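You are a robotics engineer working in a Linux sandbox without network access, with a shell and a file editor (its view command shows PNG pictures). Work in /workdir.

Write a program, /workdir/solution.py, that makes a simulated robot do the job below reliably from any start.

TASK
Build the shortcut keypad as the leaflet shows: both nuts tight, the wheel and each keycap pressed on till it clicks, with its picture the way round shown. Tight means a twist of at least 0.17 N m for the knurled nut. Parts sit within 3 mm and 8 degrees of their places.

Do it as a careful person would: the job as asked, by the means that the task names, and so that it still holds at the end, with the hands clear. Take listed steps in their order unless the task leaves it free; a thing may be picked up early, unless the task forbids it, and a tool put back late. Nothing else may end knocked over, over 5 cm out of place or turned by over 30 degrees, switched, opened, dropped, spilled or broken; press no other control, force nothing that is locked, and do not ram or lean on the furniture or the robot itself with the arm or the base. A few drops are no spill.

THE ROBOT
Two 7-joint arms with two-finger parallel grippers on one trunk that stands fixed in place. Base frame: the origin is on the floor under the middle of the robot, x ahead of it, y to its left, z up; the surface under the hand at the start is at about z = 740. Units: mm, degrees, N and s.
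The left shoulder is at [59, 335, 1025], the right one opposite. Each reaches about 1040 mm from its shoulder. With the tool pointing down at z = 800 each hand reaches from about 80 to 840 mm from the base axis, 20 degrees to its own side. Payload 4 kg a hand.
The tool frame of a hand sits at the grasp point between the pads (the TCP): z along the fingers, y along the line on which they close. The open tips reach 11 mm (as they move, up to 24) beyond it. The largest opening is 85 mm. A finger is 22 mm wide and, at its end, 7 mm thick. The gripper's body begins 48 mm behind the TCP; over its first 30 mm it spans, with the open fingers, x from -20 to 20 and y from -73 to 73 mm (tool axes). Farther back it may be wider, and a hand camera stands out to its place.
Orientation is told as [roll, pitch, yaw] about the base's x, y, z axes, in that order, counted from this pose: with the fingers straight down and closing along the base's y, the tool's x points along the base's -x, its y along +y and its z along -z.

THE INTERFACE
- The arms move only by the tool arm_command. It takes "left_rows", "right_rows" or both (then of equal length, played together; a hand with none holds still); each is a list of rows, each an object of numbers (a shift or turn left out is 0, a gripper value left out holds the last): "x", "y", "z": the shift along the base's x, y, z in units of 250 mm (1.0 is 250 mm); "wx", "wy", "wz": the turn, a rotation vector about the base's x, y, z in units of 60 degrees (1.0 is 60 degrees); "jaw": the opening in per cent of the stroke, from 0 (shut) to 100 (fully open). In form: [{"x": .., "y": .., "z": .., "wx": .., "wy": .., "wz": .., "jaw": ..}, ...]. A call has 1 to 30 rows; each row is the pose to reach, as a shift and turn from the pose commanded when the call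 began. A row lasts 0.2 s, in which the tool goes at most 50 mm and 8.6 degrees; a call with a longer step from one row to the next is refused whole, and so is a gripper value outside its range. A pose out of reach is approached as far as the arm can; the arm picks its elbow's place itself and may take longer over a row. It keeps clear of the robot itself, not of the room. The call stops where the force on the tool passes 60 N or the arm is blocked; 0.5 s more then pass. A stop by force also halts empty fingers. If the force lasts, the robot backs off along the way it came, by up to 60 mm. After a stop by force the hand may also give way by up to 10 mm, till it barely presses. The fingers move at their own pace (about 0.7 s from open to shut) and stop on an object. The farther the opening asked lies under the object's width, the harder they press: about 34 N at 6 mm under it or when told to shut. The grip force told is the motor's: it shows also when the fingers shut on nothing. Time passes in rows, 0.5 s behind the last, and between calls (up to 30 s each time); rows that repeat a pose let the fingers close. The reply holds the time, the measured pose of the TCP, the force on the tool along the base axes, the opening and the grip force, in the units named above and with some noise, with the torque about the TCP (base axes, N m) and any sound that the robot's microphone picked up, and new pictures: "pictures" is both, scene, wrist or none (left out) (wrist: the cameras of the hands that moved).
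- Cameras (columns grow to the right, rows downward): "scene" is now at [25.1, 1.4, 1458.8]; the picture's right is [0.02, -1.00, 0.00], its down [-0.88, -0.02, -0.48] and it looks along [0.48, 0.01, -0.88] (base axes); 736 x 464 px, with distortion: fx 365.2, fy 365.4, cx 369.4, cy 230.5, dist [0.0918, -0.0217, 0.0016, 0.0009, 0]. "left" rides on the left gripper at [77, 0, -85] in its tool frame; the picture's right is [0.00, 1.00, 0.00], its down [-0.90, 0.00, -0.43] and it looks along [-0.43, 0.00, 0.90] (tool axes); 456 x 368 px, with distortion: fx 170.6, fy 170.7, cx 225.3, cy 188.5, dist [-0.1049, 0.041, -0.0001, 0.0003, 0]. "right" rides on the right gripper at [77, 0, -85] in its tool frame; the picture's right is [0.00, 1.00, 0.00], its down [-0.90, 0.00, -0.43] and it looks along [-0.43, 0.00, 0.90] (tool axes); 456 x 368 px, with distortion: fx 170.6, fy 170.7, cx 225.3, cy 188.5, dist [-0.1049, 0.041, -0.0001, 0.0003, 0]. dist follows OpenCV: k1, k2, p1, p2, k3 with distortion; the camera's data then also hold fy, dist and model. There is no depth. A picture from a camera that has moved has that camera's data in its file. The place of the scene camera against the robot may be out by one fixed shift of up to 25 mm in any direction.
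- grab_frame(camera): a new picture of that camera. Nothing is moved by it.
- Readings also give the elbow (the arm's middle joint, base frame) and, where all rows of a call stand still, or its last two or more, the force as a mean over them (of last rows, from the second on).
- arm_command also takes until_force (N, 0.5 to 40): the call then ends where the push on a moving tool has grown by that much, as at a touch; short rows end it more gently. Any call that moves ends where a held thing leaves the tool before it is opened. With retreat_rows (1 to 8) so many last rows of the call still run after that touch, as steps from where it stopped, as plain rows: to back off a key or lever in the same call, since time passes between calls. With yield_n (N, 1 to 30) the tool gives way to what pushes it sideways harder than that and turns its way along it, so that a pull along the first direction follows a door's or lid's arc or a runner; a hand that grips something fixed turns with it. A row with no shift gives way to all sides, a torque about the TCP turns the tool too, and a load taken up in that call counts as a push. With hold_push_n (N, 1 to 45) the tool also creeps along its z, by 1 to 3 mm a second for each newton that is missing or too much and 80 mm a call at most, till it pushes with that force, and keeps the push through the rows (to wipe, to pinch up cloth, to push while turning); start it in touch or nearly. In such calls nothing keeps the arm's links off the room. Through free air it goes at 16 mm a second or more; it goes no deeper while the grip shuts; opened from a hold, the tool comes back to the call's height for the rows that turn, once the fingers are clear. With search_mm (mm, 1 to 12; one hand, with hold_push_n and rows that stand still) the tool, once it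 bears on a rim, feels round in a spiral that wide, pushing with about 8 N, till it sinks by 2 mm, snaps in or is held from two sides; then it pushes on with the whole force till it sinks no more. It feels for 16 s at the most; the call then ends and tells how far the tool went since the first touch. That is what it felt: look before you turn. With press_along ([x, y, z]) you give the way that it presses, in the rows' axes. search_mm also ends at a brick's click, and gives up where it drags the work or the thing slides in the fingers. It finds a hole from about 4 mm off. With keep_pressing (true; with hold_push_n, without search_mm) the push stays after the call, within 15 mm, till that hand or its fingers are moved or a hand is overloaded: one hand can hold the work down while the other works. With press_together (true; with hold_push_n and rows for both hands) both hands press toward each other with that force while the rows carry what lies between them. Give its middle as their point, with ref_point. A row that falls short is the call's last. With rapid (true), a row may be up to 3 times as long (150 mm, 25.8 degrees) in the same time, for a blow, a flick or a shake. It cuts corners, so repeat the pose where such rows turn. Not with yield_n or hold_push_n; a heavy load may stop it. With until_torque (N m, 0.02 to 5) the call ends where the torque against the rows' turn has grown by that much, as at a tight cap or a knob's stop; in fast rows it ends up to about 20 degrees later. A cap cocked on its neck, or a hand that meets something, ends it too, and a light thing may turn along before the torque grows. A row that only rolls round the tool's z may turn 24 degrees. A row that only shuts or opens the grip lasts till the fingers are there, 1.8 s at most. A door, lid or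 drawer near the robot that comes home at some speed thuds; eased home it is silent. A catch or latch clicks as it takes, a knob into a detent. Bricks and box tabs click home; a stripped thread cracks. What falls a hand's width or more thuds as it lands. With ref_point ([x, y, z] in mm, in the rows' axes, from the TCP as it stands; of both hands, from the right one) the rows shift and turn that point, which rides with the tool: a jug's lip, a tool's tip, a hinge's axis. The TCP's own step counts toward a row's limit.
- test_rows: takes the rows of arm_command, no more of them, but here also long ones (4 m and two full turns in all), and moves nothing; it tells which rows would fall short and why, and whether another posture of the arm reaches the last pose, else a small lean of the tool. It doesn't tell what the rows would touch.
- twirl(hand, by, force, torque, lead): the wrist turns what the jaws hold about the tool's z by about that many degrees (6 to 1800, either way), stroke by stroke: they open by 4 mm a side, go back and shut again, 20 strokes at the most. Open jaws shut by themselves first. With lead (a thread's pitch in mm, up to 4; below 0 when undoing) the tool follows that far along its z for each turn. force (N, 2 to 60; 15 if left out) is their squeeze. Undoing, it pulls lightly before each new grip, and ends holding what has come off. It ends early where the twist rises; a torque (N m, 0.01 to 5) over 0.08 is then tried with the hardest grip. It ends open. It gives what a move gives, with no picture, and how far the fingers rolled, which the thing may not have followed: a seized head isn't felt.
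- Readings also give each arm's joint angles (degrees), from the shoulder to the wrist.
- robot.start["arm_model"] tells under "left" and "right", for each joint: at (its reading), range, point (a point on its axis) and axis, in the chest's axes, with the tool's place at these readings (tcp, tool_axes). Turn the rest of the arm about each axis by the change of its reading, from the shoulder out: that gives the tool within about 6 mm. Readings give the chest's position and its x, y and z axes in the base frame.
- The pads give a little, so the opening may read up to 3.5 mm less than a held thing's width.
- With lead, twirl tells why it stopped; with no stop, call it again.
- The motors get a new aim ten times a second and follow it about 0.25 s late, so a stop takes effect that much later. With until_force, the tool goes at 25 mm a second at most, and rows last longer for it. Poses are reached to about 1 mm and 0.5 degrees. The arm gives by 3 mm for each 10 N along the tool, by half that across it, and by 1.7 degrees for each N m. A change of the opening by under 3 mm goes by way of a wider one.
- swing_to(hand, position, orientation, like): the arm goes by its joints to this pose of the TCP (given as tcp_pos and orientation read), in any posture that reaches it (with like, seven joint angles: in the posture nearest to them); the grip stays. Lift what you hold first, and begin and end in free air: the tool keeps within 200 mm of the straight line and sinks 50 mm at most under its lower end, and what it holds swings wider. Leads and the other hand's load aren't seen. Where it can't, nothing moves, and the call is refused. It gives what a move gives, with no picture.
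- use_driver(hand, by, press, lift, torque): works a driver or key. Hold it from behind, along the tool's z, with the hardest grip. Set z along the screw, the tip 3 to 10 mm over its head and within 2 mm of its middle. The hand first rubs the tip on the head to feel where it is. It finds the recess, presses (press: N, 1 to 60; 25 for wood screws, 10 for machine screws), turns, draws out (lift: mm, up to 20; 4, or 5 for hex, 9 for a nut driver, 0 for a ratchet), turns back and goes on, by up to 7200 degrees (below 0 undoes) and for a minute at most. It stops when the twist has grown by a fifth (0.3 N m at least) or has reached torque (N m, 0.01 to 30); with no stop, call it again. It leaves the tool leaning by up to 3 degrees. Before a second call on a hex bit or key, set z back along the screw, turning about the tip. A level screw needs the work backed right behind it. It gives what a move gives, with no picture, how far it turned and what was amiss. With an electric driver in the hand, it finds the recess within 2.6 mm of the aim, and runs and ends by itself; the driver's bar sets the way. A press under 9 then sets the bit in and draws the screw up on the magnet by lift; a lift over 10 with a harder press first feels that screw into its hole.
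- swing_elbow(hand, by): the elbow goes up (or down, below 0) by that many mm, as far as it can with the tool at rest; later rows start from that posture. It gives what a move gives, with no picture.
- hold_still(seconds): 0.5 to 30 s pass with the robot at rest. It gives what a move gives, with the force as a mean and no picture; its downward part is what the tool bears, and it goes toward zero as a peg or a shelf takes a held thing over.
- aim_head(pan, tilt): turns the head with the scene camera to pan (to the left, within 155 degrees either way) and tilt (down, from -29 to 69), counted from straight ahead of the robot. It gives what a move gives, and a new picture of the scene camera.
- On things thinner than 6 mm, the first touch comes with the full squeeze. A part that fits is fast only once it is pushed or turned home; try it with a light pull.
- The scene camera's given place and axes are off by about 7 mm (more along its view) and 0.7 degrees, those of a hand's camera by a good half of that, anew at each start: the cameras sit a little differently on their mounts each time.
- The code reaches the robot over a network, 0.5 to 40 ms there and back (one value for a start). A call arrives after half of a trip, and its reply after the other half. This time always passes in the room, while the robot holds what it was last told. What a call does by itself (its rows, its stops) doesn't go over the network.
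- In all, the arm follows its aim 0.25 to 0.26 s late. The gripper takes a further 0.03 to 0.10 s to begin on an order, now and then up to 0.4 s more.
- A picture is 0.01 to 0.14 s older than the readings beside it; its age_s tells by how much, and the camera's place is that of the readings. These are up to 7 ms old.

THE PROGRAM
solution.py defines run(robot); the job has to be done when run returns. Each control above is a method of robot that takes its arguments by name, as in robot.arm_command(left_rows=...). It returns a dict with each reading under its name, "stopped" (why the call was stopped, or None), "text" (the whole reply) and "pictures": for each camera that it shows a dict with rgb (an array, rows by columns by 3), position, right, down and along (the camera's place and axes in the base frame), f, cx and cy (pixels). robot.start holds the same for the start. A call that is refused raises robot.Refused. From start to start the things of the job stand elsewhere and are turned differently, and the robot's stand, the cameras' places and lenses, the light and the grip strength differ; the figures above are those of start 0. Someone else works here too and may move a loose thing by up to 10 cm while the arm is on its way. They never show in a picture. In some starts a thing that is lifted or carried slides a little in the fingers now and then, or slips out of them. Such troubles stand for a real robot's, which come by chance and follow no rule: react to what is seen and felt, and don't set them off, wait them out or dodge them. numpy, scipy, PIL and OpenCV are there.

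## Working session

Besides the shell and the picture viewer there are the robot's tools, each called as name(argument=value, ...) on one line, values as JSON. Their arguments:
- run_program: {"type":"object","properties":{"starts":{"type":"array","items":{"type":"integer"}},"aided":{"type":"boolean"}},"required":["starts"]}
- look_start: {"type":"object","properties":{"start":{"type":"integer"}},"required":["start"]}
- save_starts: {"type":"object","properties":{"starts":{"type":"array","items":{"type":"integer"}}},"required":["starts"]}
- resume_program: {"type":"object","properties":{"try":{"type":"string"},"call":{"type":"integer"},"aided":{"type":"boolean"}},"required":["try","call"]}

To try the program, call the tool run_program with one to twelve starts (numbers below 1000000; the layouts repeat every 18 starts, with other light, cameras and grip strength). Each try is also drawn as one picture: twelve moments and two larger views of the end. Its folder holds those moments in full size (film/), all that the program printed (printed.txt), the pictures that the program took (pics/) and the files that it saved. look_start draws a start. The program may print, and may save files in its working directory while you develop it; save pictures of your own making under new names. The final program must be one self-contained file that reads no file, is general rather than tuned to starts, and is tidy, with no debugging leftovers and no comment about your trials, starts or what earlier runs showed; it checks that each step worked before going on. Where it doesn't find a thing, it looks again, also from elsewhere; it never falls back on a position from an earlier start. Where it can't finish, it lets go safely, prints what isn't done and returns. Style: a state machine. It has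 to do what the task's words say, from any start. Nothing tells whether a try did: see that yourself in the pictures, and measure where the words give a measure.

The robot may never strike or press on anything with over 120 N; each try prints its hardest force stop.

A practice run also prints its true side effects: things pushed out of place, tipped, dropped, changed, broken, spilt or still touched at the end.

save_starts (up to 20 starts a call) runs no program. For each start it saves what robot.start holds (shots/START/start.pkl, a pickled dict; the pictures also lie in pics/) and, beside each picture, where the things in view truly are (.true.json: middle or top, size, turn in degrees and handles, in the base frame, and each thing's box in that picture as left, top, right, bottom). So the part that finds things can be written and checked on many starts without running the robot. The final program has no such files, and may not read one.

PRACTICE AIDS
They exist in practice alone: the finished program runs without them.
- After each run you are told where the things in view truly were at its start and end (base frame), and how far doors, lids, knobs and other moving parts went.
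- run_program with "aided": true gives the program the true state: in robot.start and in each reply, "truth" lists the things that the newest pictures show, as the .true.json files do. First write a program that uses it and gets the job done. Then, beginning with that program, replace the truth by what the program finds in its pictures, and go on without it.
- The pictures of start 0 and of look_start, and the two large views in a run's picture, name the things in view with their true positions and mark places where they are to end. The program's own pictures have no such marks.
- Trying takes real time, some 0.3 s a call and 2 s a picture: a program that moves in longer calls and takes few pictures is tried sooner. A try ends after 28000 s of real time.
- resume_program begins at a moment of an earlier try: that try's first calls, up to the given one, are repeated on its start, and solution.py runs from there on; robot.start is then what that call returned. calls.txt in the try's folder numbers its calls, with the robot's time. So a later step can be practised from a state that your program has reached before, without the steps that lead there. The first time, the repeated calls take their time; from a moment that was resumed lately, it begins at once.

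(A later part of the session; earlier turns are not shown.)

View /workdir/dev/m_end.png

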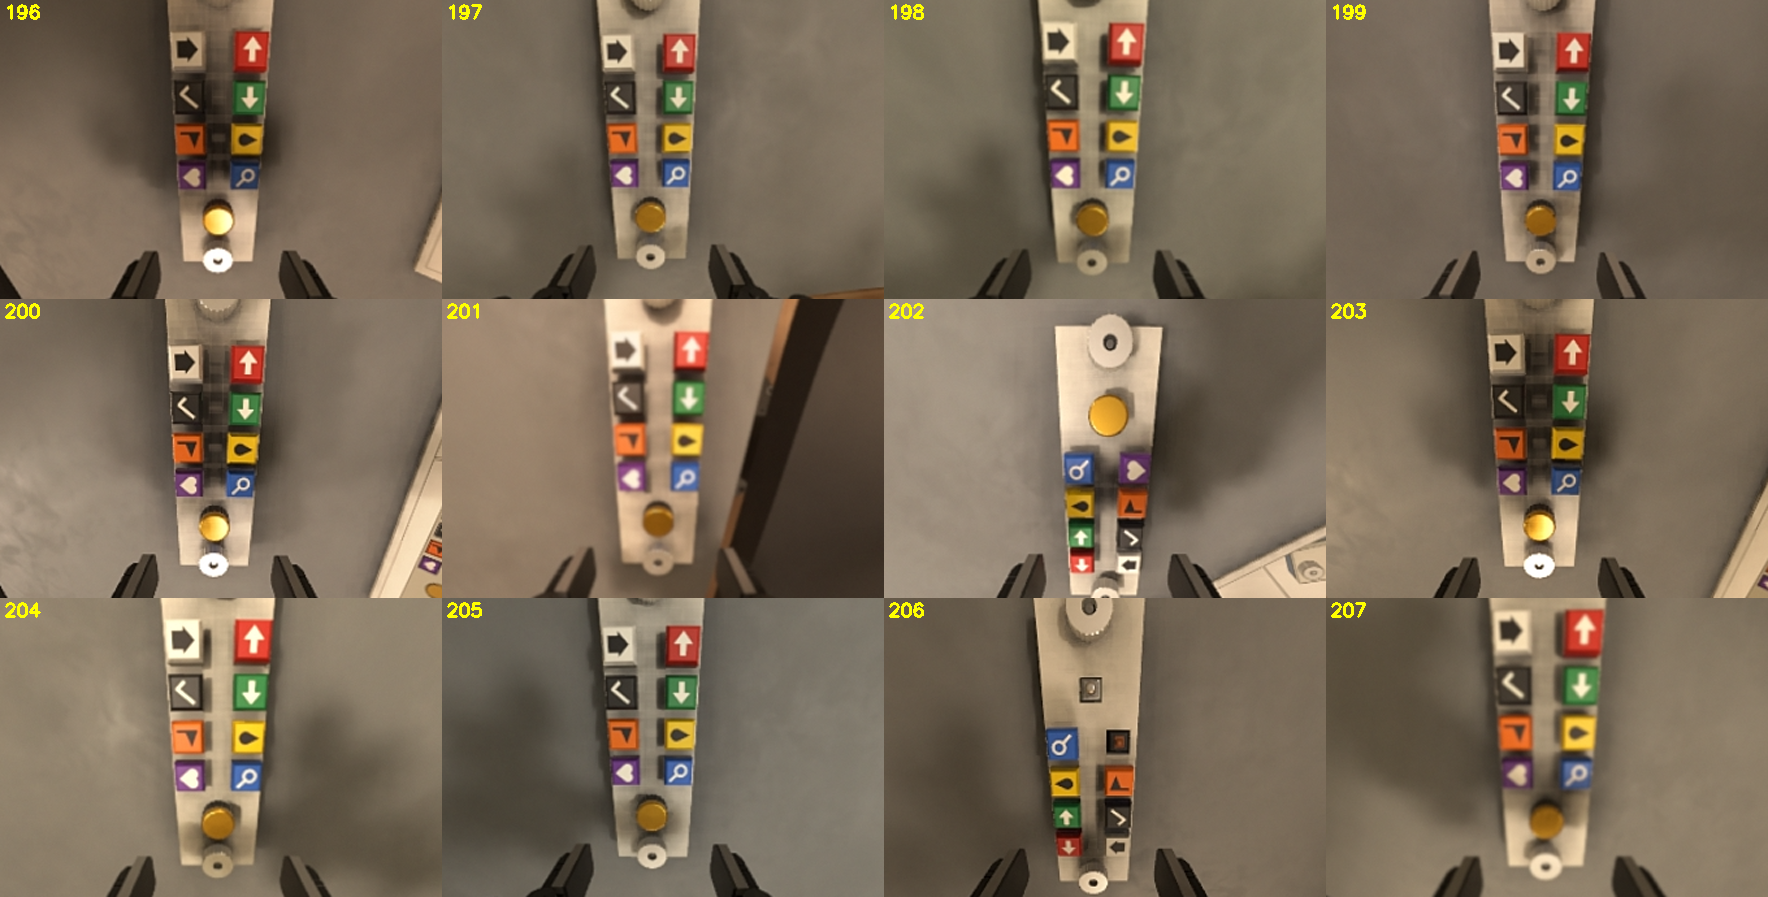

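View /workdir/dev/m_bat.png

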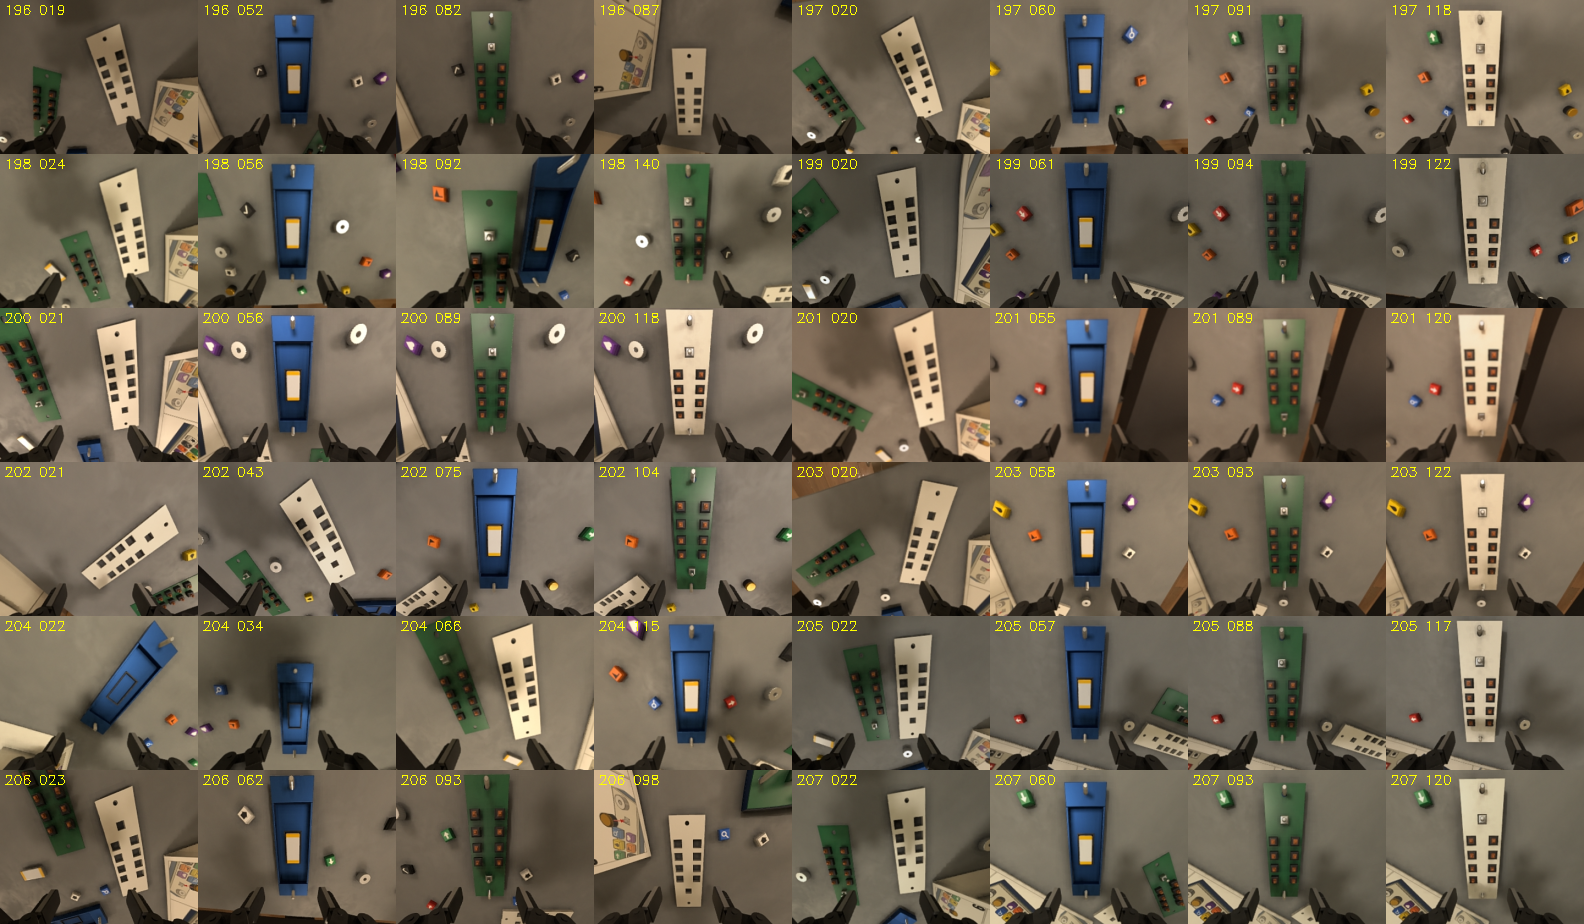

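View /workdir/dev/m_one.png

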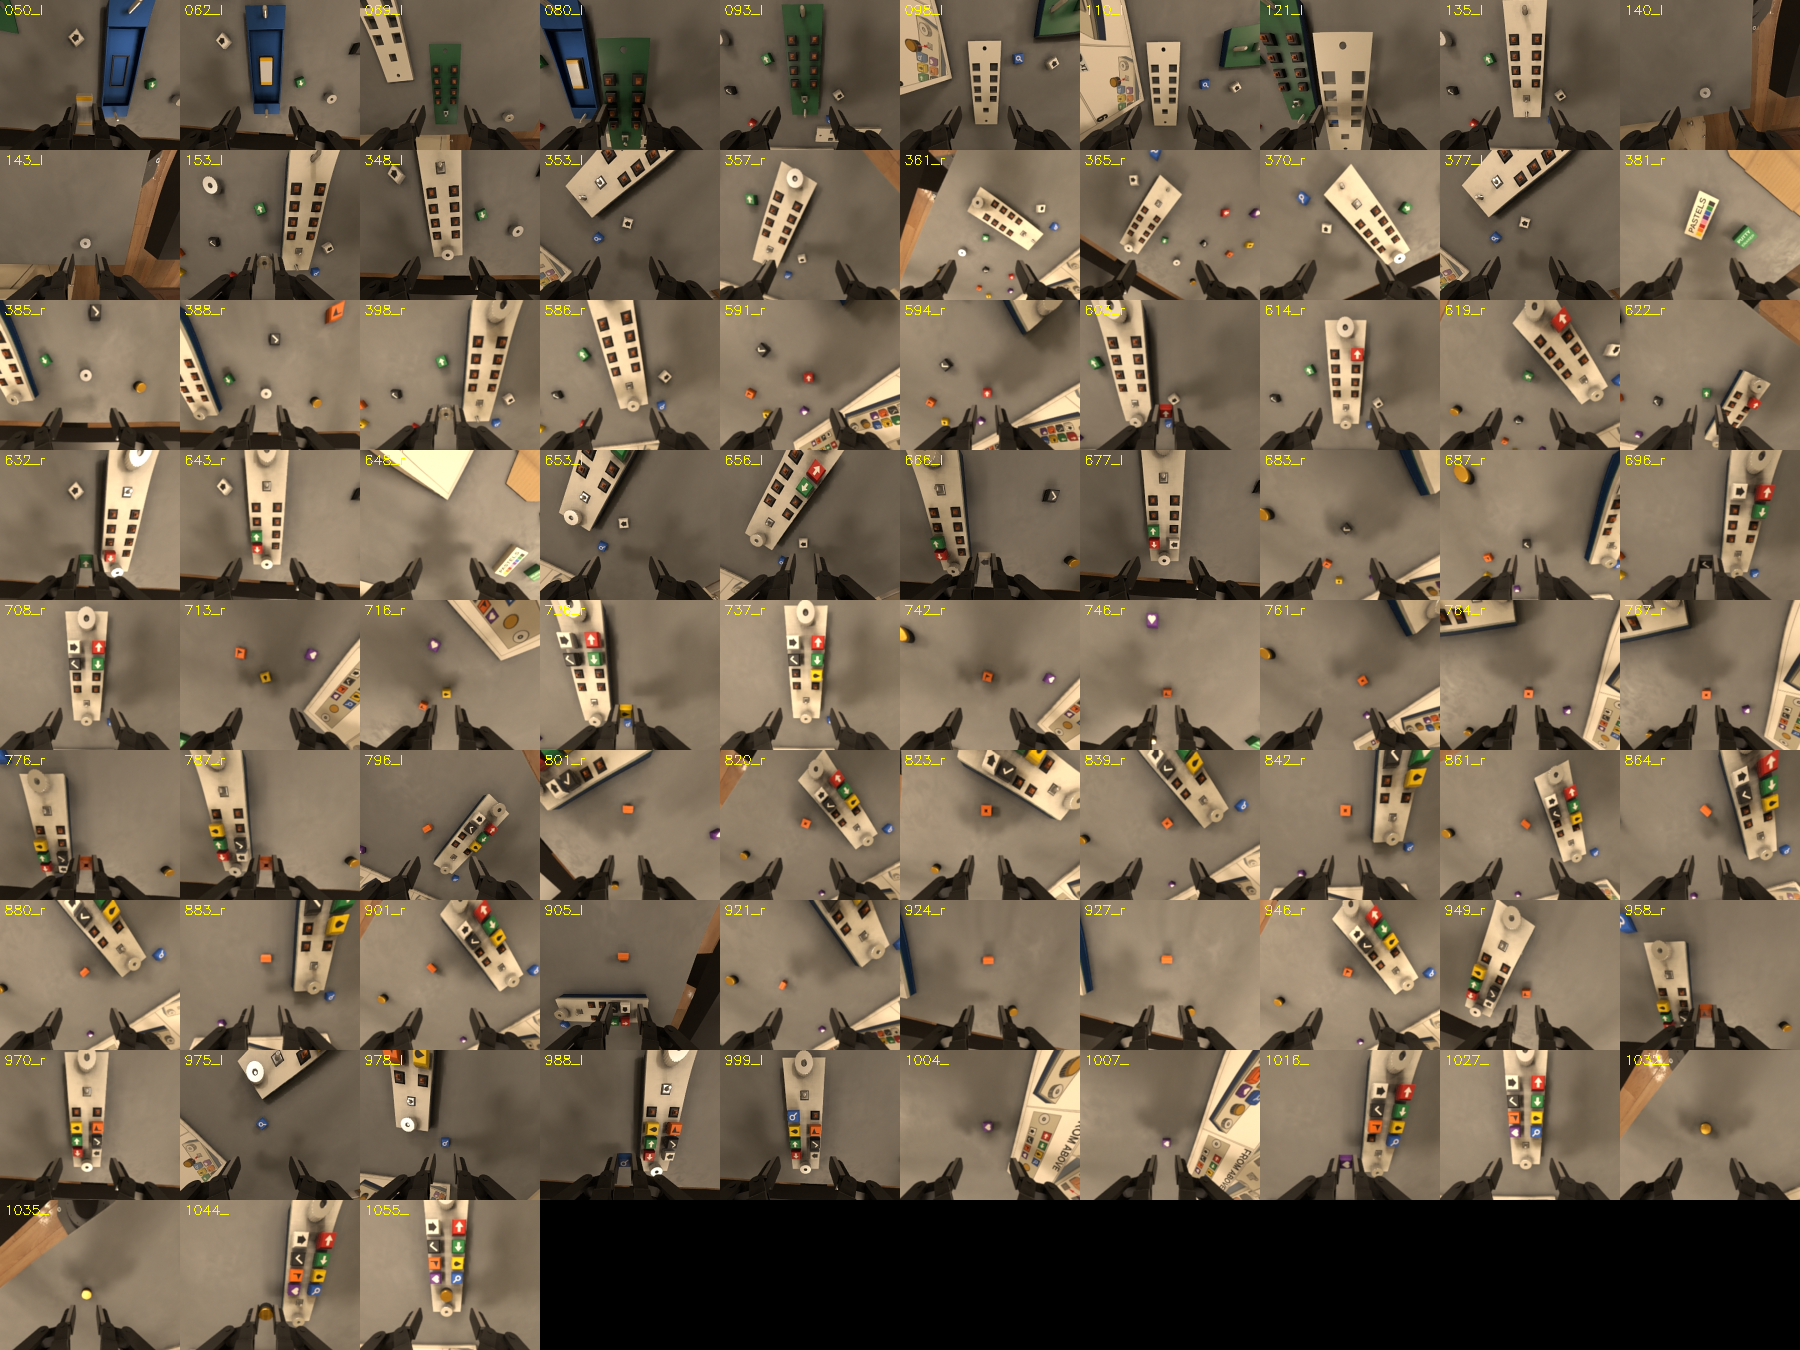

